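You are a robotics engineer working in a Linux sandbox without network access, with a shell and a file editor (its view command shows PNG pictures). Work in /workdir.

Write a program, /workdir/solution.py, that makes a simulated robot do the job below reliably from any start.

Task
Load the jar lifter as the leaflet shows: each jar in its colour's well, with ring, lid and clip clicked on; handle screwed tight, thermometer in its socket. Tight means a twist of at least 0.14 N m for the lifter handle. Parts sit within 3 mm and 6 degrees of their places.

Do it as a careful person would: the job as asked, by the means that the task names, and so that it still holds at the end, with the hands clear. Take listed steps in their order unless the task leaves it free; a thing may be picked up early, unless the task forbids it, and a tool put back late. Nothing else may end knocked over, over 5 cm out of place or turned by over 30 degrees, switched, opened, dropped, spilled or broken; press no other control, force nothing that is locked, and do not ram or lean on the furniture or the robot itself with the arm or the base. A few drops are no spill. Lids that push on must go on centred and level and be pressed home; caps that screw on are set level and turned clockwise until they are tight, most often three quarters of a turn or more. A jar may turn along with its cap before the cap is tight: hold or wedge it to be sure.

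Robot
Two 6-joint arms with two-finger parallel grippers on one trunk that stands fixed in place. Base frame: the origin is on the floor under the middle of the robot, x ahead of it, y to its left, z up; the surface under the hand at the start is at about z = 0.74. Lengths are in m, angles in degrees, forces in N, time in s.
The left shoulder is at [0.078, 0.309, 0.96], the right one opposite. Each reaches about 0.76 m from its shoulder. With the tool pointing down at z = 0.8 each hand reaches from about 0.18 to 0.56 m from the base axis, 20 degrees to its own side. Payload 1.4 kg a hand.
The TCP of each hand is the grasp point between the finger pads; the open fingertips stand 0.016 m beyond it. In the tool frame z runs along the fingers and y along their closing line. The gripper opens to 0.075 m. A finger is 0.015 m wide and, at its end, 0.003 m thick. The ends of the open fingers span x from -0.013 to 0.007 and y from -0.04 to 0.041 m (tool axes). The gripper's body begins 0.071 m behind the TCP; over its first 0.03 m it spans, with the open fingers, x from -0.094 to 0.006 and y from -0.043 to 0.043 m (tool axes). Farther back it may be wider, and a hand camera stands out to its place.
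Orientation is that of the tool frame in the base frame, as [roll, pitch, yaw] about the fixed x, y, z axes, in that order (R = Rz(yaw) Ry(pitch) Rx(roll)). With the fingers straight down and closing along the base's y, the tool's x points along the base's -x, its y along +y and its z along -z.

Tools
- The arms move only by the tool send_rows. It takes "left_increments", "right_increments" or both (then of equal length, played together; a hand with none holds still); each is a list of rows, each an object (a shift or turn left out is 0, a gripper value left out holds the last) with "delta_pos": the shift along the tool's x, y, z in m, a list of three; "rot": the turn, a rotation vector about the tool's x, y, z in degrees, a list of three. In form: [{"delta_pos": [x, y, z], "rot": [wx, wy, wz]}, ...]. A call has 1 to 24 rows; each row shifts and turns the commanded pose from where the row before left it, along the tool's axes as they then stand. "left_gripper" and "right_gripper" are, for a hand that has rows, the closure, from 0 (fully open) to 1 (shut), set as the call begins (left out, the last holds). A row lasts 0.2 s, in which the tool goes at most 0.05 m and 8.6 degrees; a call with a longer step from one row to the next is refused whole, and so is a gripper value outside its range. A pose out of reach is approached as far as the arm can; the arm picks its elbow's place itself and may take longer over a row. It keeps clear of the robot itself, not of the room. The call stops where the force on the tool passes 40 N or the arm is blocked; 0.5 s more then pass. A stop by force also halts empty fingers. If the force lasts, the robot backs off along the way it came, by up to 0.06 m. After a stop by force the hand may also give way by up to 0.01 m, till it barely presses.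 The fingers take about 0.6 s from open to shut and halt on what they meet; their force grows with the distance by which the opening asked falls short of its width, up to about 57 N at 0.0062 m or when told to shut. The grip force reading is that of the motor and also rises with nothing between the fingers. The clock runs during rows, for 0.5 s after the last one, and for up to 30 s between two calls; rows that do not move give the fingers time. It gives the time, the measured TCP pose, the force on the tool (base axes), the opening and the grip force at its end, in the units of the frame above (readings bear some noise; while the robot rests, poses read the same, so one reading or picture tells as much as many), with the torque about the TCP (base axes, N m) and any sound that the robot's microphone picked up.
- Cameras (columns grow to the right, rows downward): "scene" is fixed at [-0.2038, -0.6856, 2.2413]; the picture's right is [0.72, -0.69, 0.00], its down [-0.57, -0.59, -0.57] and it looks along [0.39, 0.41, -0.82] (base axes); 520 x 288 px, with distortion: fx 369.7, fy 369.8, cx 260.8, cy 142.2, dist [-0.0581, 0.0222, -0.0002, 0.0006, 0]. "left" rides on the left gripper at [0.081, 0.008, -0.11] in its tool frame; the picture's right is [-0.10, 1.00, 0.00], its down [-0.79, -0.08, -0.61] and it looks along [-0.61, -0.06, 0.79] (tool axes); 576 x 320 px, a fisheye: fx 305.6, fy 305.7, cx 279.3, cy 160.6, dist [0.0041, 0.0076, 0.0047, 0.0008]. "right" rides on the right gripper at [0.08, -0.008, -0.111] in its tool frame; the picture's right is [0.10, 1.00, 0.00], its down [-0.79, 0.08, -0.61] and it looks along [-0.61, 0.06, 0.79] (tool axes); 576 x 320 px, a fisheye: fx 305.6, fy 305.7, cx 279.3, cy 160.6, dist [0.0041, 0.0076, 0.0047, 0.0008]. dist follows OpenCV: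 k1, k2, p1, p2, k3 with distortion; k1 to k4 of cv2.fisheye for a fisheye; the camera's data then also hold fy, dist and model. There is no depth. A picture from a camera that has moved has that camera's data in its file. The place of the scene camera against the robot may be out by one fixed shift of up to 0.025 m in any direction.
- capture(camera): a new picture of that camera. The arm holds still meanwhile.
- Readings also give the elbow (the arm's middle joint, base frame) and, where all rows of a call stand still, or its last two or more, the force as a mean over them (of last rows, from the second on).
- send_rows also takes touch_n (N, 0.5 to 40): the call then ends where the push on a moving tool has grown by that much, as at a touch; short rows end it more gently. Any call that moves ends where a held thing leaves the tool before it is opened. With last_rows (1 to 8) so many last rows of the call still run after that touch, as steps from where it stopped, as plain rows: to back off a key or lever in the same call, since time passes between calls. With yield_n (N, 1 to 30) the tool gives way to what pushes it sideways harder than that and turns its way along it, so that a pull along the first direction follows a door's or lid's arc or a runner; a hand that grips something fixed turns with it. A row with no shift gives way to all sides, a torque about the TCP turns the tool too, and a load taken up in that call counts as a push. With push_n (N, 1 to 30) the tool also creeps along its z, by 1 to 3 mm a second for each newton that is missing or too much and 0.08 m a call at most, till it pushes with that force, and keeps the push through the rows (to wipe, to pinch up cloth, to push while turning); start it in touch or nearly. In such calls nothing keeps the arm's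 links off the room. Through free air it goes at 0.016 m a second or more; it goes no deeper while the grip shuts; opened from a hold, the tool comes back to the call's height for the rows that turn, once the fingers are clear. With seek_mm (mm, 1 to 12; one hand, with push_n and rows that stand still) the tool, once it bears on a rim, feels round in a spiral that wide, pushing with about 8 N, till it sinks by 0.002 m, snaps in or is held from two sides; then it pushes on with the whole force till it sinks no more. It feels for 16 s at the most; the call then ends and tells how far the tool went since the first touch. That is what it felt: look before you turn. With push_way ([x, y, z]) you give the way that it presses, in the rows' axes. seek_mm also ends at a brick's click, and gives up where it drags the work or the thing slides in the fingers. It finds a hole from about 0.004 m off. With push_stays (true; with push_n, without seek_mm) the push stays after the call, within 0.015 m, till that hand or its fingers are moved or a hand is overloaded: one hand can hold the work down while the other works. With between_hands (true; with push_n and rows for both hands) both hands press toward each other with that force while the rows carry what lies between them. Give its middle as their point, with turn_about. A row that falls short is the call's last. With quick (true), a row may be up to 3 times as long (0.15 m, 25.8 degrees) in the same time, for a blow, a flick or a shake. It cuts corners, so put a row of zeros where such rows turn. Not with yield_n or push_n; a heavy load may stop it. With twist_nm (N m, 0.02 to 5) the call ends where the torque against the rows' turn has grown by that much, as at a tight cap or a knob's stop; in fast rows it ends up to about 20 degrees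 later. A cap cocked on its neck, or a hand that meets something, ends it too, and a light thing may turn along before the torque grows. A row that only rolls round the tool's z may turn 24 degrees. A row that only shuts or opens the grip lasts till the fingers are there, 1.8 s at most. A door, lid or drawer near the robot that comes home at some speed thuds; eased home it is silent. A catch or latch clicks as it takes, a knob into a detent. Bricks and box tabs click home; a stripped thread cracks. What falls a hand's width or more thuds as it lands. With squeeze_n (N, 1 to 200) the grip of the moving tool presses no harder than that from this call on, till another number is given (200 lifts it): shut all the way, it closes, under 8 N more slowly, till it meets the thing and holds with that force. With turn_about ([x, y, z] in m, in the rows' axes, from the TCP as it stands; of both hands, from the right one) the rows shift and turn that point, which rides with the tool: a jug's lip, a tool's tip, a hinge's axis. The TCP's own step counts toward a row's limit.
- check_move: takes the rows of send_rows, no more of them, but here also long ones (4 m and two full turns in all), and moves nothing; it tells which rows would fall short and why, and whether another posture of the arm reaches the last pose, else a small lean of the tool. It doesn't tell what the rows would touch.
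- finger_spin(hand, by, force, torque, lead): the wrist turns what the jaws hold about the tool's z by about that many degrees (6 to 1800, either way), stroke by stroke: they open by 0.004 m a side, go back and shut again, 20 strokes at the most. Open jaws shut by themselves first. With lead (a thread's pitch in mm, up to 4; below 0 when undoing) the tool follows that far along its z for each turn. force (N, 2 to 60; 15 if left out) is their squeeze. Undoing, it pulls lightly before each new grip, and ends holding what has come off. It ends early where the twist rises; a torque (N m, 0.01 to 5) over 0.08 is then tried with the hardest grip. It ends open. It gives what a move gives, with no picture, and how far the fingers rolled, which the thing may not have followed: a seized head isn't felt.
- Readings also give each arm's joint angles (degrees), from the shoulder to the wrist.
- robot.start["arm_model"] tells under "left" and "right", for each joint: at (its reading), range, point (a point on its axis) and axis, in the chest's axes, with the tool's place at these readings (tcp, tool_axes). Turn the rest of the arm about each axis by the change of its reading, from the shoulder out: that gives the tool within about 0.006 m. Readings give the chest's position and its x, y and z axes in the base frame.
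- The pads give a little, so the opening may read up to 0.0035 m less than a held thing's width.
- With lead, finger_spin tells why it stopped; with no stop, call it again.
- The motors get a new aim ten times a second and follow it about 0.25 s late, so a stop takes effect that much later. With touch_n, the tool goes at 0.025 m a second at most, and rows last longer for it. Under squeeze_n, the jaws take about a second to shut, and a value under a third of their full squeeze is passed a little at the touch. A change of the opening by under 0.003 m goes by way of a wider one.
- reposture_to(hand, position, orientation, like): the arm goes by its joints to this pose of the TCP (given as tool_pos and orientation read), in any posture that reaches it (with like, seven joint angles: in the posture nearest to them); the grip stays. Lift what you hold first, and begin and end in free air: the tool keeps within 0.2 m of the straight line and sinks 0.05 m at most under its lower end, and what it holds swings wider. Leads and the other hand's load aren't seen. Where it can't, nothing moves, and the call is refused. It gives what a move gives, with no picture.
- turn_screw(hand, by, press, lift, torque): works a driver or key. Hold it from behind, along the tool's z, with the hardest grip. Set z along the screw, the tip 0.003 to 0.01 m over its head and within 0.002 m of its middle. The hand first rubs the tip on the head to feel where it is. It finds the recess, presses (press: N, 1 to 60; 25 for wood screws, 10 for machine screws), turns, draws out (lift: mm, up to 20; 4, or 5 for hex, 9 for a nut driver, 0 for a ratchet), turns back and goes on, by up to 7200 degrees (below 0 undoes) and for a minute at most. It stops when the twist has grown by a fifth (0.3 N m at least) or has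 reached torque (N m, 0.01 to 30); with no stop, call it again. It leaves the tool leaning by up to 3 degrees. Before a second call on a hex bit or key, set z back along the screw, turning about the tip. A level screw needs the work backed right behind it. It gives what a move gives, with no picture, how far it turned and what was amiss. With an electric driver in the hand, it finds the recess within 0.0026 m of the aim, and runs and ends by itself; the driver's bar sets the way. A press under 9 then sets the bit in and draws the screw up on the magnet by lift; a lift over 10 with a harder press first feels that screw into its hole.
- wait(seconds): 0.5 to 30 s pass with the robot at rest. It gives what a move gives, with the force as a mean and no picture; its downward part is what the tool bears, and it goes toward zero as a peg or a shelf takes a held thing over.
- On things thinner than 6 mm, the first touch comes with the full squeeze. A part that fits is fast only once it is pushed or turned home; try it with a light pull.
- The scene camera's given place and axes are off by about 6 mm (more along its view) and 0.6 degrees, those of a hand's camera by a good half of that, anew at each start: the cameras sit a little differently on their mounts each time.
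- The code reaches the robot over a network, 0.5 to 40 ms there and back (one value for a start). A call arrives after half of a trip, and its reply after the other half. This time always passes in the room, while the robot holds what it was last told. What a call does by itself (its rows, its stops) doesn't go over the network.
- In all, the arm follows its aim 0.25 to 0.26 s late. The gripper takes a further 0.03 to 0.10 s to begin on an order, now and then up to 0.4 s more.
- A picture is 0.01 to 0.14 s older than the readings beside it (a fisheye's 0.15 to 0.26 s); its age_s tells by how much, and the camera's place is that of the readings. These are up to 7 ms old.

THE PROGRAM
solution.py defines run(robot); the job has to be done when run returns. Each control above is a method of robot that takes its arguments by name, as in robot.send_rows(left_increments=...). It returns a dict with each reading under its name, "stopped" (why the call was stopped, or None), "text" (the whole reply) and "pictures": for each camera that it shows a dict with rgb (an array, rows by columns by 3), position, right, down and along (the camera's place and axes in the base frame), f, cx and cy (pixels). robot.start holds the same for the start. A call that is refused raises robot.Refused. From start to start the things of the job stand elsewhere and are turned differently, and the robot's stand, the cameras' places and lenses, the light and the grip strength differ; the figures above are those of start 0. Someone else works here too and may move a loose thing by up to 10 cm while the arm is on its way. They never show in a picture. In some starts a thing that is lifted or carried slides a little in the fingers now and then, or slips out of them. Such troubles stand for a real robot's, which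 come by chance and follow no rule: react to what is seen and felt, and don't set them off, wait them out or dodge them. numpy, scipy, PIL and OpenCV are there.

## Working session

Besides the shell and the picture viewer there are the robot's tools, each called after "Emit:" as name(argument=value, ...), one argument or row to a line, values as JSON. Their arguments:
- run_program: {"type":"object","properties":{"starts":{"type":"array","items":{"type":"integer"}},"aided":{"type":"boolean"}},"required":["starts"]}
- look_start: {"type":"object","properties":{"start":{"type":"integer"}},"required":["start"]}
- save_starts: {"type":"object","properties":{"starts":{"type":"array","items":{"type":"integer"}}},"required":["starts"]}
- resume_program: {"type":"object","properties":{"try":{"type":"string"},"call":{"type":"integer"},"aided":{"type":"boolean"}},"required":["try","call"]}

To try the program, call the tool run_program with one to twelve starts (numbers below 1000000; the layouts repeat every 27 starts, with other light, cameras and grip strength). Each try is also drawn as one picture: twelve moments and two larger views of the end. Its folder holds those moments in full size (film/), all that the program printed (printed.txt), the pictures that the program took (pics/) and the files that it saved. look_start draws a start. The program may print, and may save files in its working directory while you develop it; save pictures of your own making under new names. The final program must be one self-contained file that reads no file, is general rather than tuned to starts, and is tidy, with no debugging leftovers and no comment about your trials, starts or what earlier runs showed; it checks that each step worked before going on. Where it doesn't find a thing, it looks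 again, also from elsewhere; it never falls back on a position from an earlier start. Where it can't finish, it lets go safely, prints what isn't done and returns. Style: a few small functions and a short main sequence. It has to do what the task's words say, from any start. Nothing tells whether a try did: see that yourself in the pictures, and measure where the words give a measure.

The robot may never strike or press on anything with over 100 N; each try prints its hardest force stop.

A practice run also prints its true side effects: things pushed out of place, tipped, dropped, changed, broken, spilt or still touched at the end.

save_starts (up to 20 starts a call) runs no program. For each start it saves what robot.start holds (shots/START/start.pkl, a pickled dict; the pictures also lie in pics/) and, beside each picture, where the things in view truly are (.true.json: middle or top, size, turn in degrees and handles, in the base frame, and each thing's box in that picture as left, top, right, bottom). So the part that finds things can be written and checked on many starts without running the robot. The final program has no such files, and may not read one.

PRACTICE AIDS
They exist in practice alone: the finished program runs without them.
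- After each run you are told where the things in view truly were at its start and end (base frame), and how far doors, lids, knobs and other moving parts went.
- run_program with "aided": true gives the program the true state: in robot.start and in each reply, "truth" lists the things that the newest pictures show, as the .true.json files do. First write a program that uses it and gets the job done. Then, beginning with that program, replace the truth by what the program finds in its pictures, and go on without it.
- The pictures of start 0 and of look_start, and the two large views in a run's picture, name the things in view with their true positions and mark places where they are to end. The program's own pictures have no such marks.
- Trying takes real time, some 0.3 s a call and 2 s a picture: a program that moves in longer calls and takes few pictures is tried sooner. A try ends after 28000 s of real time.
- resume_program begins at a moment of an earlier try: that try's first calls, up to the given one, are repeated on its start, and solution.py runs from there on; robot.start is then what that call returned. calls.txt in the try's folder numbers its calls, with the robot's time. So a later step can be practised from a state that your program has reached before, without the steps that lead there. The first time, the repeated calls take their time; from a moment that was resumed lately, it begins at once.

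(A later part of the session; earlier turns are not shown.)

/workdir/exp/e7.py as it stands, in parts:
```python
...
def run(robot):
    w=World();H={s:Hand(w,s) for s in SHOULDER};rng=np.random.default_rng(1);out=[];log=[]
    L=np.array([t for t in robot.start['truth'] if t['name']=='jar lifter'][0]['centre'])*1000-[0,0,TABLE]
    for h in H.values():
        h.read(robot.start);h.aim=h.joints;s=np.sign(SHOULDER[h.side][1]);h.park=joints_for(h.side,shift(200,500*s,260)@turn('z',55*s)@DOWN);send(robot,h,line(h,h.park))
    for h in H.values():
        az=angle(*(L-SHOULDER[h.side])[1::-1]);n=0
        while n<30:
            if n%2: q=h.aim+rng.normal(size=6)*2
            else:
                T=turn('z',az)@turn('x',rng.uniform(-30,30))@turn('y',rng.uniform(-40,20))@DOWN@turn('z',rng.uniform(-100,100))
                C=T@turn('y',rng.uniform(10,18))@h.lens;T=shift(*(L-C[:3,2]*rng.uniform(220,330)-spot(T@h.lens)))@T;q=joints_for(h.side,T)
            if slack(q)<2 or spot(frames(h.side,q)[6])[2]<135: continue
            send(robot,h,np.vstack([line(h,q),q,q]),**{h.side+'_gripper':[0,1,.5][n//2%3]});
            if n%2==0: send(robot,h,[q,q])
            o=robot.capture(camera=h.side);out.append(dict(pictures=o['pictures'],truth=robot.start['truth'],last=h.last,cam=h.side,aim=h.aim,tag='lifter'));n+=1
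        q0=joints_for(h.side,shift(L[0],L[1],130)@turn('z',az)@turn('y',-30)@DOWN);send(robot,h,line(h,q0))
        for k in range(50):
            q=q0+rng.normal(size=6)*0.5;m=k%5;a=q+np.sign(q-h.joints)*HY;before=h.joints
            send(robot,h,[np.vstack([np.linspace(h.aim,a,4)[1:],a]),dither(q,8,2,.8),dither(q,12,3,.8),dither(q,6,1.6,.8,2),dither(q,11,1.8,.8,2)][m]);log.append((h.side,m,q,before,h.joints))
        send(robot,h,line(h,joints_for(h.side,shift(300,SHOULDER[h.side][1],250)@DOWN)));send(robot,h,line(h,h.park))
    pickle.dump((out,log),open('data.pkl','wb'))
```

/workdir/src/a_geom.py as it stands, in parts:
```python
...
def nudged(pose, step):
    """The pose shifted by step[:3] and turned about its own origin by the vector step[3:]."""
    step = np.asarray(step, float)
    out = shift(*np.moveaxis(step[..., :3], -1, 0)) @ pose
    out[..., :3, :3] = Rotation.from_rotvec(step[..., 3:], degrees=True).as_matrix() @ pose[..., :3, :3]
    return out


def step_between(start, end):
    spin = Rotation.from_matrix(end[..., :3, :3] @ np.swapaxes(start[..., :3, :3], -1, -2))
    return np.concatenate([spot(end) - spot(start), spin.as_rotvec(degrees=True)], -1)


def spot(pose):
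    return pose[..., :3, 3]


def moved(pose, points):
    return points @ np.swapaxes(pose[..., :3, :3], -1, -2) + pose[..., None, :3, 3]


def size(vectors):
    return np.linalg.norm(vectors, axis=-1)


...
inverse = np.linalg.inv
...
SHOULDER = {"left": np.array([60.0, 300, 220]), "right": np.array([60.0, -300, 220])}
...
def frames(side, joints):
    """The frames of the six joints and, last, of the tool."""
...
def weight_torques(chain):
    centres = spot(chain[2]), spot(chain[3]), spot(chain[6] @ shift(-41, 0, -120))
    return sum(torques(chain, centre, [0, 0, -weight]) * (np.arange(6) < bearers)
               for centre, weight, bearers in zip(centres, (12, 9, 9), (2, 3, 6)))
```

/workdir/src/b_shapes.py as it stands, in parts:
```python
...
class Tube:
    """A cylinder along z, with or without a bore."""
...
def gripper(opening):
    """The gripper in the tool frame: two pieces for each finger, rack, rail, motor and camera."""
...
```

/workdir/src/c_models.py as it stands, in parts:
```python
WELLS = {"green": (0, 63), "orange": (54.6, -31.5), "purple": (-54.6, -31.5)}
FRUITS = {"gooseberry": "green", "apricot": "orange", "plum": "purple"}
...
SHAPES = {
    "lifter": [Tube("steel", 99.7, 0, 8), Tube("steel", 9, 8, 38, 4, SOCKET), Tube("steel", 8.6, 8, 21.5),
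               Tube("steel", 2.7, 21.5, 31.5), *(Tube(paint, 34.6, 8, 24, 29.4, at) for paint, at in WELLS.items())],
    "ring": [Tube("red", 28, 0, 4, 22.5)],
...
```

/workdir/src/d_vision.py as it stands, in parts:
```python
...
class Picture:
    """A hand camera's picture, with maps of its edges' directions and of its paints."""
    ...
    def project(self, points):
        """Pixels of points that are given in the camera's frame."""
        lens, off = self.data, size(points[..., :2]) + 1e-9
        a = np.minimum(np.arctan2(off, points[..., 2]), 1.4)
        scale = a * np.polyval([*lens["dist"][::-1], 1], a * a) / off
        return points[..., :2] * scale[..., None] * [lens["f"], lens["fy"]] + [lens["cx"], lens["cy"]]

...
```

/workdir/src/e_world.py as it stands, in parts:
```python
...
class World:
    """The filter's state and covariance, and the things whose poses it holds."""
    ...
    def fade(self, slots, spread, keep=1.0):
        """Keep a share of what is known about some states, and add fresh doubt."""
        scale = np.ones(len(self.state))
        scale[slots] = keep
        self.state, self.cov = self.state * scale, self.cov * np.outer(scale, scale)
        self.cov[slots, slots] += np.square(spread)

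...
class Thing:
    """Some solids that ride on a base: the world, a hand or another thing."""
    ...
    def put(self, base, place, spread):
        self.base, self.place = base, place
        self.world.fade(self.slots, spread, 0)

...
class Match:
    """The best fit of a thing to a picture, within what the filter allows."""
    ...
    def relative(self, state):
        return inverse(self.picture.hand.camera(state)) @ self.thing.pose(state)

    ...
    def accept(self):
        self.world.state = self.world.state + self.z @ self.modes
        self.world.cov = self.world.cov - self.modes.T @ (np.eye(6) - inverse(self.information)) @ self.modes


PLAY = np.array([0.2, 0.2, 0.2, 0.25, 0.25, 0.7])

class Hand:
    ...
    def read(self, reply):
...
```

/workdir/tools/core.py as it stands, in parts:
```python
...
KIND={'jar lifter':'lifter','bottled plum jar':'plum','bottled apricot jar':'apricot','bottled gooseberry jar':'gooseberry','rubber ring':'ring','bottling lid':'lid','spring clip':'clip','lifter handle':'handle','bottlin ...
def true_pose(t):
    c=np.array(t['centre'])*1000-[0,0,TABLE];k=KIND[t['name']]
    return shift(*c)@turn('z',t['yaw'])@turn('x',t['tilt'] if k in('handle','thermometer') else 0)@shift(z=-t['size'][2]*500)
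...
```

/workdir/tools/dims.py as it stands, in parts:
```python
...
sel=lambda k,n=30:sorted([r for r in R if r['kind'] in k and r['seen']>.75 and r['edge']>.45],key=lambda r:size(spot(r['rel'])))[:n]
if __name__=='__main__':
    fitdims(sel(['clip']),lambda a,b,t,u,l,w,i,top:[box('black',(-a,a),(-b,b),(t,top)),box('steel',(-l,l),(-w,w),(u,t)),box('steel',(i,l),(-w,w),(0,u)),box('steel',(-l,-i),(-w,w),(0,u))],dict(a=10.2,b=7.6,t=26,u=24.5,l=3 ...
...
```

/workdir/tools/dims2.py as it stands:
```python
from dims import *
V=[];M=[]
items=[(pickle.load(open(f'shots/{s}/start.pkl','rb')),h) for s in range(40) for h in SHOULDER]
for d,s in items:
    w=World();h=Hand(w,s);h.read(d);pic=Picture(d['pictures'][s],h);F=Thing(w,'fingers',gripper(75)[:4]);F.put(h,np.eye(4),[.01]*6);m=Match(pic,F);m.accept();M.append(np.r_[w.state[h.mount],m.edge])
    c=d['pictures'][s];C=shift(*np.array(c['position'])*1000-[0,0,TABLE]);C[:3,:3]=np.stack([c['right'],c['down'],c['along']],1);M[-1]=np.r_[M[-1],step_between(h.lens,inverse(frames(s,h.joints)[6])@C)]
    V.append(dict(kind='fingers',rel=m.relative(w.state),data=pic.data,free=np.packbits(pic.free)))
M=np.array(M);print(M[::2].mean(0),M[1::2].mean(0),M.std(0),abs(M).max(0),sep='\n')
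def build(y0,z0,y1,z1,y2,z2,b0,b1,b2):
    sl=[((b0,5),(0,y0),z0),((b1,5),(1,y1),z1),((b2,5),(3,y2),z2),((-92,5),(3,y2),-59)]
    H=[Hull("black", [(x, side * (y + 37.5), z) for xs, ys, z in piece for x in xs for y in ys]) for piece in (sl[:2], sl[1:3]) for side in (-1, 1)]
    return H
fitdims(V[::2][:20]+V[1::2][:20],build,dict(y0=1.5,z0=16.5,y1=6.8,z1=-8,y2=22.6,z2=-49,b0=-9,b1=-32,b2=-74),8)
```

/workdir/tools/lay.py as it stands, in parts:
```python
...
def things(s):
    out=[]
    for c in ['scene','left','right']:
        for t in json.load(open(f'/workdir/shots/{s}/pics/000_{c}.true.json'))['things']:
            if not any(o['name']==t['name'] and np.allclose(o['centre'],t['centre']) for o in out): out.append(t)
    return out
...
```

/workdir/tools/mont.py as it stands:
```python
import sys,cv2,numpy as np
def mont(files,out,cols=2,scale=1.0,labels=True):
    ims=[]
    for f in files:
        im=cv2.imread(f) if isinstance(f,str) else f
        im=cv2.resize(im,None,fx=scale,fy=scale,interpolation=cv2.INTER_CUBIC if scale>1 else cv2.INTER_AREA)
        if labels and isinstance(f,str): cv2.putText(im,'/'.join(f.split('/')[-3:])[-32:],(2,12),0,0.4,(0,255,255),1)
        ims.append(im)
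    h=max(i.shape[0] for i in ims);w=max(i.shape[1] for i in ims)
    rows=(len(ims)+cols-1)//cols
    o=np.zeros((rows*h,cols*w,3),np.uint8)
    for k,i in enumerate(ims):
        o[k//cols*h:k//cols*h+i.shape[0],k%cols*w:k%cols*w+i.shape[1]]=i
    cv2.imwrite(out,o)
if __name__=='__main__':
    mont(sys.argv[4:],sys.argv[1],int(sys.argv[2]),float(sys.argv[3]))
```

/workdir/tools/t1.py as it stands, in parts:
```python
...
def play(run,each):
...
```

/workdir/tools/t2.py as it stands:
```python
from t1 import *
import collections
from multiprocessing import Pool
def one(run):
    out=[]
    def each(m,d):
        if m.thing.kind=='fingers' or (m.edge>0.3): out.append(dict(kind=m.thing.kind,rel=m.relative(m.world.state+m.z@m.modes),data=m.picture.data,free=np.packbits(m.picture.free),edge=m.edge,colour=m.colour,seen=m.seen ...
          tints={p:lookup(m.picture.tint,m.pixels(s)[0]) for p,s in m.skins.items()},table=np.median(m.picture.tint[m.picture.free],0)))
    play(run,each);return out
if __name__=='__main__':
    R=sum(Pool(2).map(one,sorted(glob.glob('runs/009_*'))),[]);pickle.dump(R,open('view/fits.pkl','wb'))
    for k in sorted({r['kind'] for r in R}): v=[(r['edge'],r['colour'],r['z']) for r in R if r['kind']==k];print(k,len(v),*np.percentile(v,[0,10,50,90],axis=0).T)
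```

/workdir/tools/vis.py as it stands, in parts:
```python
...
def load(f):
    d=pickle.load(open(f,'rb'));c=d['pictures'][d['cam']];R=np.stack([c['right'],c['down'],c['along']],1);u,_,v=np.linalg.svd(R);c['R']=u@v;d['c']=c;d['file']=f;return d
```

Emit:
run_program(
  starts=[2,7,9,20],
  aided=true,
)

```text
start 2: the program crashed; ended at 84 s after 81 calls; force stops 0; side effects: none; picture: runs/010_start2/film.png
truly, at the start (base frame, m): jar lifter middle [0.453, 0.019, 0.761], turned -88.0 degrees; bottled plum jar middle [0.342, 0.225, 0.781], turned 174.0 degrees; rubber ring middle [0.458, -0.142, 0.762], turned -91.0 degrees; bottling lid middle [0.571, -0.442, 0.747], turned -5.0 degrees; bottled apricot jar middle [0.635, 0.275, 0.781], turned -125.0 degrees; rubber ring middle [0.456, -0.228, 0.762], turned -91.0 degrees; bottling lid middle [0.612, -0.365, 0.747], turned -93.0 degrees; bottled gooseberry jar middle [0.463, 0.285, 0.781], turned -17.0 degrees; rubber ring middle [0.454, -0.314, 0.762], turned -91.0 degrees; bottling lid middle [0.541, -0.262, 0.747], turned 87.0 degrees; bottling thermometer middle [0.65, -0.059, 0.752], turned -149.0 degrees; spring clip middle [0.339, -0.175, 0.759], turned 78.0 degrees; spring clip middle [0.45, 0.19, 0.759], turned 107.0 degrees; spring clip middle [0.622, 0.143, 0.759], turned -8.0 degrees; lifter handle middle [0.7, -0.271, 0.752], turned -179.0 degrees; ring board middle [0.456, -0.228, 0.752], turned -91.0 degrees
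truly, at the end (base frame, m): jar lifter middle [0.453, 0.019, 0.761], turned -88.0 degrees; bottled plum jar middle [0.342, 0.225, 0.781], turned 174.0 degrees; rubber ring middle [0.458, -0.142, 0.762], turned -91.0 degrees; bottling lid middle [0.571, -0.442, 0.747], turned -5.0 degrees; bottled apricot jar middle [0.635, 0.275, 0.781], turned -125.0 degrees; rubber ring middle [0.456, -0.228, 0.762], turned -91.0 degrees; bottling lid middle [0.612, -0.365, 0.747], turned -93.0 degrees; bottled gooseberry jar middle [0.463, 0.285, 0.781], turned -17.0 degrees; rubber ring middle [0.454, -0.314, 0.762], turned -91.0 degrees; bottling lid middle [0.541, -0.262, 0.747], turned 87.0 degrees; bottling thermometer middle [0.65, -0.059, 0.752], turned -149.0 degrees; spring clip middle [0.339, -0.175, 0.759], turned 78.0 degrees; spring clip middle [0.45, 0.19, 0.759], turned 107.0 degrees; spring clip middle [0.622, 0.143, 0.759], turned -8.0 degrees; lifter handle middle [0.7, -0.271, 0.752], turned -179.0 degrees; ring board middle [0.456, -0.228, 0.752], turned -91.0 degrees
Traceback (most recent call last):
  File "solution.py", line 503, in run
    send(robot,h,[np.vstack([np.linspace(h.aim,a,4)[1:],a]),dither(q,8,2,.8),dither(q,12,3,.8),dither(q,6,1.6,.8,2),dither(q,11,1.8,.8,2)][m]);log.append((h.side,m,q,before,h.joints))
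    ~~~~^^^^^^^^^^^^^^^^^^^^^^^^^^^^^^^^^^^^^^^^^^^^^^^^^^^^^^^^^^^^^^^^^^^^^^^^^^^^^^^^^^^^^^^^^^^^^^^^^^^^^^^^^^^^^^^^^^^^^^^^^^^^^^^^^^^^^^
  File "solution.py", line 475, in send
    r=robot.send_rows(**{h.side+'_increments':rows[i:i+24]},**kw)
Refused: row 2 steps farther than a row can; nothing moved

start 7: the program crashed; ended at 89 s after 81 calls; force stops 0; side effects: none; picture: runs/010_start7/film.png
truly, at the start (base frame, m): jar lifter middle [0.346, 0.025, 0.761], turned -102.0 degrees; bottled plum jar middle [0.628, 0.139, 0.781], turned 142.0 degrees; rubber ring middle [0.383, -0.217, 0.762], turned -94.0 degrees; bottling lid middle [0.523, -0.403, 0.747], turned -167.0 degrees; bottled apricot jar middle [0.337, 0.199, 0.781], turned -91.0 degrees; rubber ring middle [0.377, -0.303, 0.762], turned -94.0 degrees; bottling lid middle [0.525, 0.054, 0.747], turned 135.0 degrees; bottled gooseberry jar middle [0.322, 0.284, 0.781], turned -75.0 degrees; rubber ring middle [0.37, -0.389, 0.762], turned -94.0 degrees; bottling lid middle [0.399, -0.514, 0.747], turned 86.0 degrees; bottling thermometer middle [0.666, -0.169, 0.752], turned -105.0 degrees; spring clip middle [0.369, 0.381, 0.759], turned 176.0 degrees; spring clip middle [0.516, 0.212, 0.759], turned 129.0 degrees; spring clip middle [0.444, 0.335, 0.759], turned -66.0 degrees; lifter handle middle [0.596, -0.428, 0.752], turned -2.0 degrees; ring board middle [0.377, -0.303, 0.752], turned -94.0 degrees
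truly, at the end (base frame, m): jar lifter middle [0.346, 0.025, 0.761], turned -102.0 degrees; bottled plum jar middle [0.628, 0.139, 0.781], turned 142.0 degrees; rubber ring middle [0.383, -0.217, 0.762], turned -94.0 degrees; bottling lid middle [0.523, -0.403, 0.747], turned -167.0 degrees; bottled apricot jar middle [0.337, 0.199, 0.781], turned -91.0 degrees; rubber ring middle [0.377, -0.303, 0.762], turned -94.0 degrees; bottling lid middle [0.525, 0.054, 0.747], turned 135.0 degrees; bottled gooseberry jar middle [0.322, 0.284, 0.781], turned -75.0 degrees; rubber ring middle [0.37, -0.389, 0.762], turned -94.0 degrees; bottling lid middle [0.399, -0.514, 0.747], turned 86.0 degrees; bottling thermometer middle [0.666, -0.169, 0.752], turned -105.0 degrees; spring clip middle [0.369, 0.381, 0.759], turned 176.0 degrees; spring clip middle [0.516, 0.212, 0.759], turned 129.0 degrees; spring clip middle [0.444, 0.335, 0.759], turned -66.0 degrees; lifter handle middle [0.596, -0.428, 0.752], turned -2.0 degrees; ring board middle [0.377, -0.303, 0.752], turned -94.0 degrees
Traceback (most recent call last):
  File "solution.py", line 503, in run
    send(robot,h,[np.vstack([np.linspace(h.aim,a,4)[1:],a]),dither(q,8,2,.8),dither(q,12,3,.8),dither(q,6,1.6,.8,2),dither(q,11,1.8,.8,2)][m]);log.append((h.side,m,q,before,h.joints))
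    ~~~~^^^^^^^^^^^^^^^^^^^^^^^^^^^^^^^^^^^^^^^^^^^^^^^^^^^^^^^^^^^^^^^^^^^^^^^^^^^^^^^^^^^^^^^^^^^^^^^^^^^^^^^^^^^^^^^^^^^^^^^^^^^^^^^^^^^^^^
  File "solution.py", line 475, in send
    r=robot.send_rows(**{h.side+'_increments':rows[i:i+24]},**kw)
Refused: row 2 steps farther than a row can; nothing moved

start 9: the program crashed; ended at 87 s after 81 calls; force stops 0; side effects: none; picture: runs/010_start9/film.png
truly, at the start (base frame, m): jar lifter middle [0.445, 0.046, 0.761], turned -92.0 degrees; bottled plum jar middle [0.369, 0.21, 0.781], turned 85.0 degrees; rubber ring middle [0.338, -0.137, 0.762], turned -94.0 degrees; bottling lid middle [0.453, -0.145, 0.747], turned -99.0 degrees; bottled apricot jar middle [0.576, 0.236, 0.781], turned -143.0 degrees; rubber ring middle [0.332, -0.222, 0.762], turned -94.0 degrees; bottling lid middle [0.647, 0.123, 0.747], turned 143.0 degrees; bottled gooseberry jar middle [0.525, 0.394, 0.781], turned -105.0 degrees; rubber ring middle [0.326, -0.308, 0.762], turned -94.0 degrees; bottling lid middle [0.457, -0.337, 0.747], turned 119.0 degrees; bottling thermometer middle [0.788, -0.135, 0.752], turned -36.0 degrees; spring clip middle [0.409, 0.386, 0.759], turned -23.0 degrees; spring clip middle [0.472, 0.21, 0.759], turned -97.0 degrees; spring clip middle [0.627, 0.34, 0.759], turned 99.0 degrees; lifter handle middle [0.355, -0.383, 0.756], turned 50.0 degrees; ring board middle [0.332, -0.222, 0.752], turned -94.0 degrees
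truly, at the end (base frame, m): jar lifter middle [0.445, 0.046, 0.761], turned -92.0 degrees; bottled plum jar middle [0.369, 0.21, 0.781], turned 85.0 degrees; rubber ring middle [0.338, -0.137, 0.762], turned -94.0 degrees; bottling lid middle [0.453, -0.145, 0.747], turned -99.0 degrees; bottled apricot jar middle [0.576, 0.236, 0.781], turned -143.0 degrees; rubber ring middle [0.332, -0.222, 0.762], turned -94.0 degrees; bottling lid middle [0.647, 0.123, 0.747], turned 143.0 degrees; bottled gooseberry jar middle [0.525, 0.394, 0.781], turned -105.0 degrees; rubber ring middle [0.326, -0.308, 0.762], turned -94.0 degrees; bottling lid middle [0.457, -0.337, 0.747], turned 119.0 degrees; bottling thermometer middle [0.788, -0.135, 0.752], turned -36.0 degrees; spring clip middle [0.409, 0.386, 0.759], turned -23.0 degrees; spring clip middle [0.472, 0.21, 0.759], turned -97.0 degrees; spring clip middle [0.627, 0.34, 0.759], turned 99.0 degrees; lifter handle middle [0.355, -0.383, 0.756], turned 50.0 degrees; drilled block middle [0.625, -0.15, 0.759], turned -90.0 degrees
Traceback (most recent call last):
  File "solution.py", line 503, in run
    send(robot,h,[np.vstack([np.linspace(h.aim,a,4)[1:],a]),dither(q,8,2,.8),dither(q,12,3,.8),dither(q,6,1.6,.8,2),dither(q,11,1.8,.8,2)][m]);log.append((h.side,m,q,before,h.joints))
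    ~~~~^^^^^^^^^^^^^^^^^^^^^^^^^^^^^^^^^^^^^^^^^^^^^^^^^^^^^^^^^^^^^^^^^^^^^^^^^^^^^^^^^^^^^^^^^^^^^^^^^^^^^^^^^^^^^^^^^^^^^^^^^^^^^^^^^^^^^^
  File "solution.py", line 475, in send
    r=robot.send_rows(**{h.side+'_increments':rows[i:i+24]},**kw)
Refused: row 2 steps farther than a row can; nothing moved

start 20: the program crashed; ended at 83 s after 81 calls; force stops 0; side effects: none; picture: runs/010_start20/film.png
truly, at the start (base frame, m): jar lifter middle [0.431, -0.006, 0.761], turned -89.0 degrees; bottled plum jar middle [0.297, 0.145, 0.781], turned -2.0 degrees; rubber ring middle [0.35, -0.194, 0.762], turned -70.0 degrees; bottling lid middle [0.694, -0.331, 0.747], turned 99.0 degrees; bottled apricot jar middle [0.558, 0.215, 0.781], turned 119.0 degrees; rubber ring middle [0.38, -0.275, 0.762], turned -70.0 degrees; bottling lid middle [0.613, 0.043, 0.747], turned 109.0 degrees; bottled gooseberry jar middle [0.394, 0.466, 0.781], turned 179.0 degrees; rubber ring middle [0.41, -0.355, 0.762], turned -70.0 degrees; bottling lid middle [0.538, -0.203, 0.747], turned 120.0 degrees; bottling thermometer middle [0.689, -0.246, 0.752], turned 124.0 degrees; spring clip middle [0.627, 0.404, 0.759], turned -151.0 degrees; spring clip middle [0.473, 0.406, 0.759], turned -123.0 degrees; spring clip middle [0.347, 0.246, 0.759], turned 139.0 degrees; lifter handle middle [0.672, -0.169, 0.752], turned -180.0 degrees; ring board middle [0.38, -0.275, 0.752], turned -70.0 degrees
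truly, at the end (base frame, m): jar lifter middle [0.431, -0.006, 0.761], turned -89.0 degrees; bottled plum jar middle [0.297, 0.145, 0.781], turned -2.0 degrees; rubber ring middle [0.35, -0.194, 0.762], turned -70.0 degrees; bottling lid middle [0.694, -0.331, 0.747], turned 99.0 degrees; bottled apricot jar middle [0.558, 0.215, 0.781], turned 119.0 degrees; rubber ring middle [0.38, -0.275, 0.762], turned -70.0 degrees; bottling lid middle [0.613, 0.043, 0.747], turned 109.0 degrees; bottled gooseberry jar middle [0.394, 0.466, 0.781], turned 179.0 degrees; rubber ring middle [0.41, -0.355, 0.762], turned -70.0 degrees; bottling lid middle [0.538, -0.203, 0.747], turned 120.0 degrees; bottling thermometer middle [0.689, -0.246, 0.752], turned 124.0 degrees; spring clip middle [0.627, 0.404, 0.759], turned -151.0 degrees; spring clip middle [0.473, 0.406, 0.759], turned -123.0 degrees; spring clip middle [0.347, 0.246, 0.759], turned 139.0 degrees; lifter handle middle [0.672, -0.169, 0.752], turned -180.0 degrees; drilled block middle [0.624, -0.192, 0.759], turned -90.0 degrees
Traceback (most recent call last):
  File "solution.py", line 503, in run
    send(robot,h,[np.vstack([np.linspace(h.aim,a,4)[1:],a]),dither(q,8,2,.8),dither(q,12,3,.8),dither(q,6,1.6,.8,2),dither(q,11,1.8,.8,2)][m]);log.append((h.side,m,q,before,h.joints))
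    ~~~~^^^^^^^^^^^^^^^^^^^^^^^^^^^^^^^^^^^^^^^^^^^^^^^^^^^^^^^^^^^^^^^^^^^^^^^^^^^^^^^^^^^^^^^^^^^^^^^^^^^^^^^^^^^^^^^^^^^^^^^^^^^^^^^^^^^^^^
  File "solution.py", line 475, in send
    r=robot.send_rows(**{h.side+'_increments':rows[i:i+24]},**kw)
Refused: row 2 steps farther than a row can; nothing moved
```

```bash
cd /workdir; cat > tools/t5.py <<'EOF'
from core import *
for f in sorted(glob.glob('runs/010*/data.pkl')):
    out,log=pickle.load(open(f,'rb'))
    for s in SHOULDER:
        t=[]
        for m in range(5):
            E=np.array([l[4]-l[2] for l in log if l[0]==s and l[1]==m]);X=np.array([spot(frames(s,l[4])[6])-spot(frames(s,l[2])[6]) for l in log if l[0]==s and l[1]==m]);t.append(size(X.std(0)))
            if f.endswith('start2/data.pkl'): print(s,m,E.mean(0),E.std(0),X.std(0))
        print(f,s,np.array(t),E.mean(0))
EOF
python3 tools/t5.py
```

```text
(no output)
```

```bash
cd /workdir && sed -i 's/dither(q,12,3,.8)/dither(q,14,2.1,.8)/; s/^        q0=joints_for/        pickle.dump((out,log),open("data.pkl","wb"));q0=joints_for/' exp/e7.py && cat src/[a-e]_*.py exp/e7.py > solution.py && sed -i 's/010/011/' tools/t5.py
```

```text
(no output)
```

Emit:
run_program(
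  starts=[2,7,20],
  aided=true,
)

```text
start 2: the program crashed; ended at 84 s after 81 calls; force stops 0; side effects: none; picture: runs/011_start2/film.png
truly, at the start (base frame, m): jar lifter middle [0.453, 0.019, 0.761], turned -88.0 degrees; bottled plum jar middle [0.342, 0.225, 0.781], turned 174.0 degrees; rubber ring middle [0.458, -0.142, 0.762], turned -91.0 degrees; bottling lid middle [0.571, -0.442, 0.747], turned -5.0 degrees; bottled apricot jar middle [0.635, 0.275, 0.781], turned -125.0 degrees; rubber ring middle [0.456, -0.228, 0.762], turned -91.0 degrees; bottling lid middle [0.612, -0.365, 0.747], turned -93.0 degrees; bottled gooseberry jar middle [0.463, 0.285, 0.781], turned -17.0 degrees; rubber ring middle [0.454, -0.314, 0.762], turned -91.0 degrees; bottling lid middle [0.541, -0.262, 0.747], turned 87.0 degrees; bottling thermometer middle [0.65, -0.059, 0.752], turned -149.0 degrees; spring clip middle [0.339, -0.175, 0.759], turned 78.0 degrees; spring clip middle [0.45, 0.19, 0.759], turned 107.0 degrees; spring clip middle [0.622, 0.143, 0.759], turned -8.0 degrees; lifter handle middle [0.7, -0.271, 0.752], turned -179.0 degrees; ring board middle [0.456, -0.228, 0.752], turned -91.0 degrees
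truly, at the end (base frame, m): jar lifter middle [0.453, 0.019, 0.761], turned -88.0 degrees; bottled plum jar middle [0.342, 0.225, 0.781], turned 174.0 degrees; rubber ring middle [0.458, -0.142, 0.762], turned -91.0 degrees; bottling lid middle [0.571, -0.442, 0.747], turned -5.0 degrees; bottled apricot jar middle [0.635, 0.275, 0.781], turned -125.0 degrees; rubber ring middle [0.456, -0.228, 0.762], turned -91.0 degrees; bottling lid middle [0.612, -0.365, 0.747], turned -93.0 degrees; bottled gooseberry jar middle [0.463, 0.285, 0.781], turned -17.0 degrees; rubber ring middle [0.454, -0.314, 0.762], turned -91.0 degrees; bottling lid middle [0.541, -0.262, 0.747], turned 87.0 degrees; bottling thermometer middle [0.65, -0.059, 0.752], turned -149.0 degrees; spring clip middle [0.339, -0.175, 0.759], turned 78.0 degrees; spring clip middle [0.45, 0.19, 0.759], turned 107.0 degrees; spring clip middle [0.622, 0.143, 0.759], turned -8.0 degrees; lifter handle middle [0.7, -0.271, 0.752], turned -179.0 degrees; ring board middle [0.456, -0.228, 0.752], turned -91.0 degrees
Traceback (most recent call last):
  File "solution.py", line 503, in run
    send(robot,h,[np.vstack([np.linspace(h.aim,a,4)[1:],a]),dither(q,8,2,.8),dither(q,14,2.1,.8),dither(q,6,1.6,.8,2),dither(q,11,1.8,.8,2)][m]);log.append((h.side,m,q,before,h.joints))
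    ~~~~^^^^^^^^^^^^^^^^^^^^^^^^^^^^^^^^^^^^^^^^^^^^^^^^^^^^^^^^^^^^^^^^^^^^^^^^^^^^^^^^^^^^^^^^^^^^^^^^^^^^^^^^^^^^^^^^^^^^^^^^^^^^^^^^^^^^^^^^
  File "solution.py", line 475, in send
    r=robot.send_rows(**{h.side+'_increments':rows[i:i+24]},**kw)
Refused: row 2 steps farther than a row can; nothing moved

start 7: the program ran to its end; ended at 490 s after 258 calls; force stops 0; side effects: none; picture: runs/011_start7/film.png
truly, at the start (base frame, m): jar lifter middle [0.346, 0.025, 0.761], turned -102.0 degrees; bottled plum jar middle [0.628, 0.139, 0.781], turned 142.0 degrees; rubber ring middle [0.383, -0.217, 0.762], turned -94.0 degrees; bottling lid middle [0.523, -0.403, 0.747], turned -167.0 degrees; bottled apricot jar middle [0.337, 0.199, 0.781], turned -91.0 degrees; rubber ring middle [0.377, -0.303, 0.762], turned -94.0 degrees; bottling lid middle [0.525, 0.054, 0.747], turned 135.0 degrees; bottled gooseberry jar middle [0.322, 0.284, 0.781], turned -75.0 degrees; rubber ring middle [0.37, -0.389, 0.762], turned -94.0 degrees; bottling lid middle [0.399, -0.514, 0.747], turned 86.0 degrees; bottling thermometer middle [0.666, -0.169, 0.752], turned -105.0 degrees; spring clip middle [0.369, 0.381, 0.759], turned 176.0 degrees; spring clip middle [0.516, 0.212, 0.759], turned 129.0 degrees; spring clip middle [0.444, 0.335, 0.759], turned -66.0 degrees; lifter handle middle [0.596, -0.428, 0.752], turned -2.0 degrees; ring board middle [0.377, -0.303, 0.752], turned -94.0 degrees
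truly, at the end (base frame, m): jar lifter middle [0.346, 0.025, 0.761], turned -102.0 degrees; bottled plum jar middle [0.628, 0.139, 0.781], turned 142.0 degrees; rubber ring middle [0.383, -0.217, 0.762], turned -94.0 degrees; bottling lid middle [0.523, -0.403, 0.747], turned -167.0 degrees; bottled apricot jar middle [0.337, 0.199, 0.781], turned -91.0 degrees; rubber ring middle [0.377, -0.303, 0.762], turned -94.0 degrees; bottling lid middle [0.525, 0.054, 0.747], turned 135.0 degrees; bottled gooseberry jar middle [0.322, 0.284, 0.781], turned -75.0 degrees; rubber ring middle [0.37, -0.389, 0.762], turned -94.0 degrees; bottling lid middle [0.399, -0.514, 0.747], turned 86.0 degrees; bottling thermometer middle [0.666, -0.169, 0.752], turned -105.0 degrees; spring clip middle [0.369, 0.381, 0.759], turned 176.0 degrees; spring clip middle [0.516, 0.212, 0.759], turned 129.0 degrees; spring clip middle [0.444, 0.335, 0.759], turned -66.0 degrees; lifter handle middle [0.596, -0.428, 0.752], turned -2.0 degrees; ring board middle [0.377, -0.303, 0.752], turned -94.0 degrees

start 20: the program crashed; ended at 83 s after 81 calls; force stops 0; side effects: none; picture: runs/011_start20/film.png
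truly, at the start (base frame, m): jar lifter middle [0.431, -0.006, 0.761], turned -89.0 degrees; bottled plum jar middle [0.297, 0.145, 0.781], turned -2.0 degrees; rubber ring middle [0.35, -0.194, 0.762], turned -70.0 degrees; bottling lid middle [0.694, -0.331, 0.747], turned 99.0 degrees; bottled apricot jar middle [0.558, 0.215, 0.781], turned 119.0 degrees; rubber ring middle [0.38, -0.275, 0.762], turned -70.0 degrees; bottling lid middle [0.613, 0.043, 0.747], turned 109.0 degrees; bottled gooseberry jar middle [0.394, 0.466, 0.781], turned 179.0 degrees; rubber ring middle [0.41, -0.355, 0.762], turned -70.0 degrees; bottling lid middle [0.538, -0.203, 0.747], turned 120.0 degrees; bottling thermometer middle [0.689, -0.246, 0.752], turned 124.0 degrees; spring clip middle [0.627, 0.404, 0.759], turned -151.0 degrees; spring clip middle [0.473, 0.406, 0.759], turned -123.0 degrees; spring clip middle [0.347, 0.246, 0.759], turned 139.0 degrees; lifter handle middle [0.672, -0.169, 0.752], turned -180.0 degrees; ring board middle [0.38, -0.275, 0.752], turned -70.0 degrees
truly, at the end (base frame, m): jar lifter middle [0.431, -0.006, 0.761], turned -89.0 degrees; bottled plum jar middle [0.297, 0.145, 0.781], turned -2.0 degrees; rubber ring middle [0.35, -0.194, 0.762], turned -70.0 degrees; bottling lid middle [0.694, -0.331, 0.747], turned 99.0 degrees; bottled apricot jar middle [0.558, 0.215, 0.781], turned 119.0 degrees; rubber ring middle [0.38, -0.275, 0.762], turned -70.0 degrees; bottling lid middle [0.613, 0.043, 0.747], turned 109.0 degrees; bottled gooseberry jar middle [0.394, 0.466, 0.781], turned 179.0 degrees; rubber ring middle [0.41, -0.355, 0.762], turned -70.0 degrees; bottling lid middle [0.538, -0.203, 0.747], turned 120.0 degrees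; bottling thermometer middle [0.689, -0.246, 0.752], turned 124.0 degrees; spring clip middle [0.627, 0.404, 0.759], turned -151.0 degrees; spring clip middle [0.473, 0.406, 0.759], turned -123.0 degrees; spring clip middle [0.347, 0.246, 0.759], turned 139.0 degrees; lifter handle middle [0.672, -0.169, 0.752], turned -180.0 degrees; drilled block middle [0.624, -0.192, 0.759], turned -90.0 degrees
Traceback (most recent call last):
  File "solution.py", line 503, in run
    send(robot,h,[np.vstack([np.linspace(h.aim,a,4)[1:],a]),dither(q,8,2,.8),dither(q,14,2.1,.8),dither(q,6,1.6,.8,2),dither(q,11,1.8,.8,2)][m]);log.append((h.side,m,q,before,h.joints))
    ~~~~^^^^^^^^^^^^^^^^^^^^^^^^^^^^^^^^^^^^^^^^^^^^^^^^^^^^^^^^^^^^^^^^^^^^^^^^^^^^^^^^^^^^^^^^^^^^^^^^^^^^^^^^^^^^^^^^^^^^^^^^^^^^^^^^^^^^^^^^
  File "solution.py", line 475, in send
    r=robot.send_rows(**{h.side+'_increments':rows[i:i+24]},**kw)
Refused: row 2 steps farther than a row can; nothing moved
```

```bash
cd /workdir; python3 tools/t5.py
```

```text
numpy/_core/_methods.py:222: RuntimeWarning: Degrees of freedom <= 0 for slice
  ret = _var(a, axis=axis, dtype=dtype, out=out, ddof=ddof,
numpy/_core/_methods.py:180: RuntimeWarning: invalid value encountered in divide
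  arrmean = um.true_divide(arrmean, div, out=arrmean,
numpy/_core/_methods.py:214: RuntimeWarning: invalid value encountered in scalar divide
  ret = ret.dtype.type(ret / rcount)
Traceback (most recent call last):
  File "/workdir/tools/t5.py", line 7, in <module>
    E=np.array([l[4]-l[2] for l in log if l[0]==s and l[1]==m]);X=np.array([spot(frames(s,l[4])[6])-spot(frames(s,l[2])[6]) for l in log if l[0]==s and l[1]==m]);t.append(size(X.std(0)))
                                                                                                                                                                           ~~~~^^^^^^^^^^
  File "/workdir/src/a_geom.py", line 55, in size
    return np.linalg.norm(vectors, axis=-1)
           ~~~~~~~~~~~~~~^^^^^^^^^^^^^^^^^^
numpy.exceptions.AxisError: axis -1 is out of bounds for array of dimension 0
```

```bash
cd /workdir && sed -i "s/011\*/011_start7/; s/start2/start7/" tools/t5.py && python3 tools/t5.py; cat > tools/t6.py <<'EOF'
from core import *
from multiprocessing import Pool
def one(f):
    D,_=pickle.load(open(f,'rb'));w=World();H={s:Hand(w,s) for s in SHOULDER};out=[]
    for t in D[0]['truth']:
        if t['name'] in KIND: th=Thing(w,KIND[t['name']]);th.put(w,true_pose(t),[.4,.4,.1,.05,.05,.4]);w.things.append(th)
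    L=[t for t in w.things if t.kind=='lifter'][0];F=Thing(w,'fingers',gripper(75)[:4])
    for i,d in enumerate(D):
        h=H[d['cam']];h.read(d['last']);pic=Picture(d['pictures'][d['cam']],h)
        if i%30<6: F.solids=gripper(h.opening)[:4];F.put(h,np.eye(4),[.01]*6);Match(pic,F).accept();pic=Picture(d['pictures'][d['cam']],h);fm=w.state[h.mount].copy()
        m=Match(pic,L)
        if m.edge<.5: print('miss',f,i,m.edge,m.seen);continue
        m.accept();z=size(m.z);keep=w.state.copy(),w.cov.copy();w.fade(L.slots,[1,1,1,.6,.6,.6]);m=Match(pic,L);rel=m.relative(w.state+m.z@m.modes)
        f0=lambda x:(pic.project(moved(nudged(rel,x),m.points))*m.normals).sum(1);J=np.array([(f0(e*1e-3)-f0(e*0))*1e3 for e in np.eye(6)]);wt=m.trust/(1+4*m.miss**2);I=(J*wt)@J.T;rel=nudged(rel,np.linalg.solve(I,J@(wt*m.miss)));w.state,w.cov=keep
        out.append(dict(key=(f,h.side),side=h.side,rel=rel,I=I,q=h.joints,aim=d['aim'],L=L.place,last={k:v for k,v in d['last'].items() if k not in('pictures','truth')},z=z,fm=fm,seen=m.seen,n=len(m.points)))
    return out
if __name__=='__main__':
    R=sum(Pool(2).map(one,sorted(glob.glob('runs/011*/data.pkl'))),[]);pickle.dump(R,open('view/cal.pkl','wb'));print(np.percentile([r['z'] for r in R],[10,50,90,100]))
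EOF
python3 tools/t6.py
cat > tools/t7.py <<'EOF'
from core import *
from scipy.optimize import least_squares
R=pickle.load(open('view/cal.pkl','rb'));KP=np.array([80,80,80,10,10,10])*np.pi/180
def fit(S,P):
    s=S[0]['side'];h=Hand(World(),s);q=np.array([r['q'] for r in S]);aim=np.array([r['aim'] for r in S]);G=weight_torques(frames(s,q));tau=G-KP*(aim-q)
    rel=np.array([r['rel'] for r in S]);W=np.array([np.linalg.cholesky(inverse(inverse(r['I'])*1+np.diag([.1,.1,.2,.05,.05,.05])**2)).T for r in S])
    sig=np.concatenate([np.broadcast_to(P.get(k,1e-4),6) for k in('off','sag','mount','L','bl','el','gain','gb','sin','cos')])
    def res(x,raw=False):
        x=x.reshape(-1,6);qq=q+x[0]+x[1]*G+x[4]*np.tanh(tau/P.get('t0',0.05)/[4,4,4,1,1,1])+x[5]*(aim-q)+x[6]*(q-q.mean(0))/57+x[7]*np.tanh(G/.1)+x[8]*np.sin(np.radians(q)*P.get('k',1))+x[9]*np.cos(np.radians(q)*P.get('k',1))
        e=step_between(rel,inverse(frames(s,qq)[6]@nudged(h.lens,x[2]))@nudged(S[0]['L'],x[3]))
        return e if raw else np.r_[np.einsum('nij,nj->ni',W,e).ravel()/2,x.ravel()/sig]
    r=least_squares(res,sig*0,x_scale=sig,loss='soft_l1');return r.x.reshape(-1,6),res(r.x,True),r.cost
base=dict(off=2,sag=[1e-4,.2,.2,1,1,1],mount=[3,3,3,.4,.4,.4],L=[.4,.4,.1,.02,.02,.4])
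if __name__=='__main__':
  for name,ch,show in [('base',{},[0,1,2]),('bl',dict(bl=.6),[4]),('el',dict(el=1),[5]),('gb',dict(gb=.6),[7]),('bl+gain',dict(bl=.6,gain=1),[4,6]),('bl+L',dict(bl=.6,L=[5,5,5,1,1,1]),[3]),('all',dict(bl=.6,el=1,gb=.5,gain=1,L=[5,5,5,1,1,1]),[])]:
    print(name)
    for k in sorted({r['key'] for r in R}):
        S=[r for r in R if r['key']==k];x,e,c=fit(S,{**base,**ch});print('  ',int(c),e.std(0),*x[show],S[0]['fm'][:3] if name=='base' else '')
EOF
python3 tools/t7.py
```

```text
left 0 [-0.03  0.    0.14 -0.09 -0.24 -0.03] [0.1  0.24 0.18 0.25 0.15 0.1 ] [0.97 0.91 1.32]
left 1 [-0.05 -0.03  0.36 -0.31 -0.04 -0.01] [0.14 0.19 0.19 0.18 0.14 0.1 ] [0.84 0.66 1.39]
left 2 [ 0.03  0.05  0.15 -0.2  -0.05 -0.09] [0.12 0.12 0.3  0.15 0.13 0.14] [0.98 1.13 1.08]
left 3 [ 0.02  0.19  0.27 -0.32 -0.06 -0.06] [0.11 0.15 0.14 0.16 0.14 0.14] [0.45 0.74 0.91]
left 4 [-0.06  0.08  0.26  0.02  0.13 -0.02] [0.14 0.12 0.24 0.23 0.11 0.15] [0.83 0.89 1.31]
runs/011_start7/data.pkl left [1.87 1.75 1.85 1.26 1.79] [-0.06  0.08  0.26  0.02  0.13 -0.02]
right 0 [-0.04  0.05  0.15 -0.11 -0.1  -0.09] [0.1  0.14 0.17 0.27 0.24 0.15] [1.01 1.02 1.56]
right 1 [-0.09  0.02  0.16 -0.1   0.05 -0.04] [0.14 0.17 0.19 0.27 0.11 0.13] [0.66 0.92 1.11]
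right 2 [-0.03 -0.02  0.18 -0.15  0.03 -0.13] [0.09 0.12 0.17 0.2  0.1  0.12] [0.61 0.88 1.4 ]
right 3 [-0.08 -0.01  0.26 -0.16  0.03 -0.08] [0.11 0.22 0.16 0.21 0.12 0.13] [0.7  1.09 1.13]
right 4 [-0.09 -0.    0.18  0.07  0.17  0.01] [0.11 0.12 0.23 0.18 0.11 0.12] [0.81 1.11 1.05]
runs/011_start7/data.pkl right [2.12 1.58 1.76 1.72 1.73] [-0.09 -0.    0.18  0.07  0.17  0.01]
[0.56 1.28 2.36 3.52]
base
   116 [0.77 0.65 0.74 0.13 0.15 0.13] [-0.82 -0.31  1.4  -0.95  2.09 -1.4 ] [-0.    0.02 -0.16  0.6   0.43 -0.01] [ 8.07 -1.42 -8.58 -0.02  0.06  0.11] [ 4.75 -1.09 -2.14]
   150 [0.65 0.82 0.66 0.13 0.12 0.16] [ 0.13  0.6   1.47  1.42  0.8  -1.81] [-0.   -0.01 -0.21  0.68  0.41  0.03] [-1.32 -3.22 -3.37 -0.18 -0.22  0.14] [-4.41 -1.97  2.79]
   152 [0.7  0.83 0.59 0.14 0.17 0.19] [ 1.01  0.67  0.14  1.44 -0.46 -0.04] [-0.    0.01 -0.08  1.31  0.33  0.2 ] [ 7.38  2.1  -5.1   0.2  -0.13 -0.06] [ 3.17  2.47 -0.26]
   130 [0.72 0.71 0.72 0.17 0.16 0.13] [ 0.13  0.36 -1.25 -0.14 -1.3   3.2 ] [0.   0.02 0.28 0.32 0.04 0.11] [ 6.03 -0.91 -4.72  0.27  0.01 -0.04] [ 1.31 -1.96  1.05]
bl
   50 [0.3  0.37 0.45 0.14 0.12 0.09] [0.15 0.   0.09 0.07 0.17 0.03] 
   85 [0.38 0.56 0.49 0.13 0.11 0.14] [0.17 0.08 0.08 0.11 0.06 0.06] 
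   63 [0.35 0.53 0.36 0.16 0.14 0.13] [ 0.17  0.1  -0.03  0.14  0.03  0.07] 
   68 [0.33 0.48 0.51 0.2  0.12 0.11] [ 0.17  0.07 -0.12  0.04  0.07  0.02] 
el
   59 [0.36 0.4  0.49 0.12 0.13 0.08] [-0.52 -0.04  0.02 -0.02 -0.11 -0.07] 
   89 [0.33 0.59 0.5  0.13 0.13 0.13] [-0.44 -0.06 -0.03 -0.09 -0.04 -0.16] 
   67 [0.44 0.46 0.37 0.15 0.14 0.13] [-0.55 -0.03 -0.03 -0.21 -0.05 -0.17] 
   72 [0.39 0.47 0.53 0.2  0.12 0.12] [-0.52 -0.04  0.   -0.03 -0.23 -0.03] 
gb
   111 [0.7  0.64 0.75 0.14 0.13 0.13] [-0.   -0.02  0.11  0.18  0.16  0.02] 
   134 [0.52 0.74 0.67 0.16 0.12 0.17] [ 0.    0.07  0.13  0.24  0.27 -0.02] 
   139 [0.67 0.81 0.48 0.16 0.17 0.19] [ 0.    0.1  -0.04  0.26 -0.08  0.44] 
   127 [0.76 0.66 0.72 0.19 0.17 0.14] [-0.    0.05 -0.1   0.08 -0.22  0.29] 
bl+gain
   45 [0.25 0.35 0.44 0.15 0.14 0.08] [ 0.15 -0.04  0.04  0.08  0.16  0.01] [ 0.13  0.35  0.68  0.5  -0.27 -0.  ] 
   81 [0.39 0.59 0.49 0.14 0.11 0.14] [ 0.17  0.01 -0.03  0.11  0.05  0.06] [-0.02 -0.41  0.73  0.3  -0.07 -0.02] 
   59 [0.36 0.5  0.34 0.15 0.13 0.11] [ 0.17  0.03 -0.1   0.14  0.03  0.06] [-0.1  -0.77  0.43 -0.03  0.02 -0.02] 
   66 [0.32 0.47 0.41 0.21 0.12 0.1 ] [ 0.17 -0.01 -0.13  0.04  0.08  0.03] [ 0.03 -0.58  0.45  0.3   0.1   0.02] 
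bl+L
   45 [0.3  0.32 0.47 0.11 0.13 0.05] [-1.53  1.38  3.49 -0.14  0.2   0.09] 
   60 [0.36 0.53 0.45 0.11 0.09 0.08] [-8.76  4.47  1.03  0.    0.41 -0.05] 
   52 [0.35 0.47 0.33 0.12 0.13 0.09] [-6.2   0.21  4.43 -0.24  0.15  0.62] 
   48 [0.3  0.38 0.43 0.07 0.08 0.05] [-2.44 -2.72  1.91  0.18  0.58 -0.01] 
all
   33 [0.23 0.29 0.35 0.11 0.11 0.06] 
   46 [0.29 0.54 0.31 0.11 0.07 0.08] 
   35 [0.25 0.35 0.25 0.11 0.11 0.07] 
   28 [0.25 0.23 0.26 0.06 0.08 0.05] 
```

```bash
cd /workdir && python3 - <<'EOF'
s=open('src/c_models.py').read()
s=s.replace('(0, 63)','(0, 62)').replace('54.6, -31.5','53.7, -31').replace('-79.4','-78').replace('Tube("steel", 99.7, 0, 8)','Tube("steel", 98, 0, 8)').replace('34.6, 8, 24, 29.4','34, 8, 23.7, 29').replace('9, 8, 38, 4,','9, 8, 38, 3.9,')
open('src/c_models.py','w').write(s)
s=open('src/e_world.py').read()
s=s.replace('[0.2, 0.2, 0.2, 0.25, 0.25, 0.7]','[0.15, 0.1, 0.1, 0.2, 0.2, 0.2]')
open('src/e_world.py','w').write(s)
s=open('tools/t7.py').read()
s=s.replace("'sin','cos')","'sin','cos','sc')").replace("e=step_between(rel,","r2=rel.copy();r2[:,:3,3]*=1+x[10,0]/100;e=step_between(r2,")
s=s[:s.index("  for name")]+'''  base['bl']=.2
  for name,ch,show in [('base',{},[1,2]),('sc',dict(sc=3),[2,10]),('L',dict(L=[5,5,5,1,1,1]),[2,3]),('gb',dict(gb=.3),[1,4,7]),('sin',dict(sin=.3,cos=.3,k=2),[8,9])]:
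    print(name)
    for k in sorted({r['key'] for r in R}):
        S=[r for r in R if r['key']==k];x,e,c=fit(S,{**base,**ch});print('  ',int(c),e.std(0),*x[show],S[0]['fm'][:3] if name=='base' else '')
'''
open('tools/t7.py','w').write(s)
EOF
python3 tools/t6.py; python3 tools/t7.py; sed -i '/^def build/,$d' tools/dims2.py; python3 tools/dims2.py
```

```text
[0.6  1.14 2.23 4.13]
base
   50 [0.26 0.41 0.46 0.15 0.12 0.1 ] [-0.    0.01 -0.07  0.56 -0.03 -0.28] [ 6.48 -1.42 -4.64  0.04 -0.04  0.11] [ 4.75 -1.09 -2.14]
   93 [0.4  0.62 0.45 0.13 0.11 0.14] [ 0.   -0.03 -0.12  0.4   0.19 -0.18] [-3.06 -3.05  0.8  -0.14 -0.25  0.14] [-4.41 -1.97  2.79]
   65 [0.36 0.54 0.33 0.14 0.13 0.11] [-0.   -0.05  0.09  0.12  0.03  0.07] [ 4.88  1.87 -1.39  0.15 -0.09 -0.06] [ 3.17  2.47 -0.26]
   72 [0.41 0.5  0.37 0.18 0.12 0.1 ] [ 0.    0.01  0.37  0.44  0.57 -0.06] [ 4.14 -0.77  0.16  0.24 -0.1  -0.05] [ 1.31 -1.96  1.05]
sc
   48 [0.28 0.38 0.42 0.15 0.12 0.1 ] [ 7.34 -1.31 -6.68  0.04 -0.04  0.11] [0.74 0.   0.   0.   0.   0.  ] 
   85 [0.38 0.54 0.49 0.13 0.11 0.14] [-1.11 -2.82 -3.95 -0.12 -0.25  0.14] [1.87 0.   0.   0.   0.   0.  ] 
   62 [0.35 0.53 0.34 0.15 0.14 0.13] [ 6.37  2.01 -3.94  0.15 -0.1  -0.06] [1.18 0.   0.   0.   0.   0.  ] 
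   66 [0.35 0.46 0.43 0.19 0.13 0.11] [ 5.57 -0.9  -2.69  0.24 -0.1  -0.04] [1.18 0.   0.   0.   0.   0.  ] 
L
   39 [0.24 0.32 0.43 0.1  0.13 0.06] [ 6.42 -1.12 -6.44  0.08 -0.01  0.09] [-4.25  2.89  1.45  0.08  0.62  0.12] 
   61 [0.37 0.55 0.36 0.1  0.11 0.08] [-2.87 -2.87 -0.74 -0.13 -0.26  0.13] [-10.83   5.37   0.53   0.11   0.63  -0.07] 
   47 [0.35 0.45 0.27 0.12 0.12 0.08] [ 5.15  2.27 -3.47  0.21 -0.11 -0.08] [-9.28  1.22  2.58 -0.08  0.4   0.53] 
   43 [0.32 0.36 0.26 0.07 0.08 0.07] [ 3.54 -1.46 -2.93  0.1   0.04 -0.02] [-4.99 -5.76  2.07 -0.16  0.9  -0.04] 
gb
   49 [0.26 0.41 0.45 0.15 0.12 0.09] [ 0.    0.01 -0.05  0.51  0.24 -0.18] [0.17 0.   0.01 0.06 0.2  0.02] [-0.    0.    0.01  0.03 -0.08 -0.18] 
   88 [0.37 0.62 0.46 0.14 0.11 0.15] [ 0.   -0.05 -0.22  0.42 -0.01 -0.17] [0.17 0.01 0.01 0.07 0.05 0.06] [ 0.    0.03  0.01  0.16  0.   -0.17] 
   65 [0.36 0.55 0.32 0.14 0.14 0.12] [-0.   -0.06  0.08 -0.09  0.29  0.06] [ 0.18  0.01 -0.01  0.12  0.07  0.06] [-0.    0.03 -0.02  0.1  -0.07  0.05] 
   68 [0.37 0.47 0.39 0.18 0.11 0.11] [-0.   -0.01  0.36  0.24  1.97 -0.04] [ 0.19  0.01 -0.01  0.02  0.11  0.03] [ 0.    0.02 -0.03  0.09 -0.3  -0.04] 
sin
   47 [0.22 0.4  0.45 0.17 0.13 0.1 ] [-0.02  0.14  0.07  0.05 -0.04  0.01] [-0.1   0.01  0.02  0.16 -0.08 -0.02] 
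   86 [0.37 0.58 0.42 0.15 0.13 0.12] [-0.04  0.14 -0.11 -0.41 -0.05  0.01] [-0.12  0.2  -0.18  0.1  -0.09 -0.07] 
   57 [0.35 0.48 0.35 0.15 0.14 0.09] [ 0.09 -0.07 -0.04 -0.31  0.08  0.03] [-0.16  0.31 -0.02  0.06  0.22 -0.  ] 
   62 [0.33 0.43 0.4  0.2  0.11 0.12] [ 0.06 -0.04 -0.15 -0.42  0.4   0.02] [ 0.22 -0.08 -0.1   0.37 -0.07  0.05] 
[-1.88  0.33  3.6  -0.1   0.26  0.05  0.44  0.03  0.02 -0.34  0.    0.    0.01]
[-1.09  0.03  3.08 -0.12  0.24 -0.07  0.42 -0.01  0.08  0.32 -0.    0.01  0.02]
[3.15 1.7  3.37 0.2  0.11 0.15 0.03 0.49 0.35 0.5  0.05 0.05 0.06]
[ 7.84  5.33 10.68  0.65  0.5   0.36  0.49  2.39  0.81  3.08  0.11  0.17  0.14]
```

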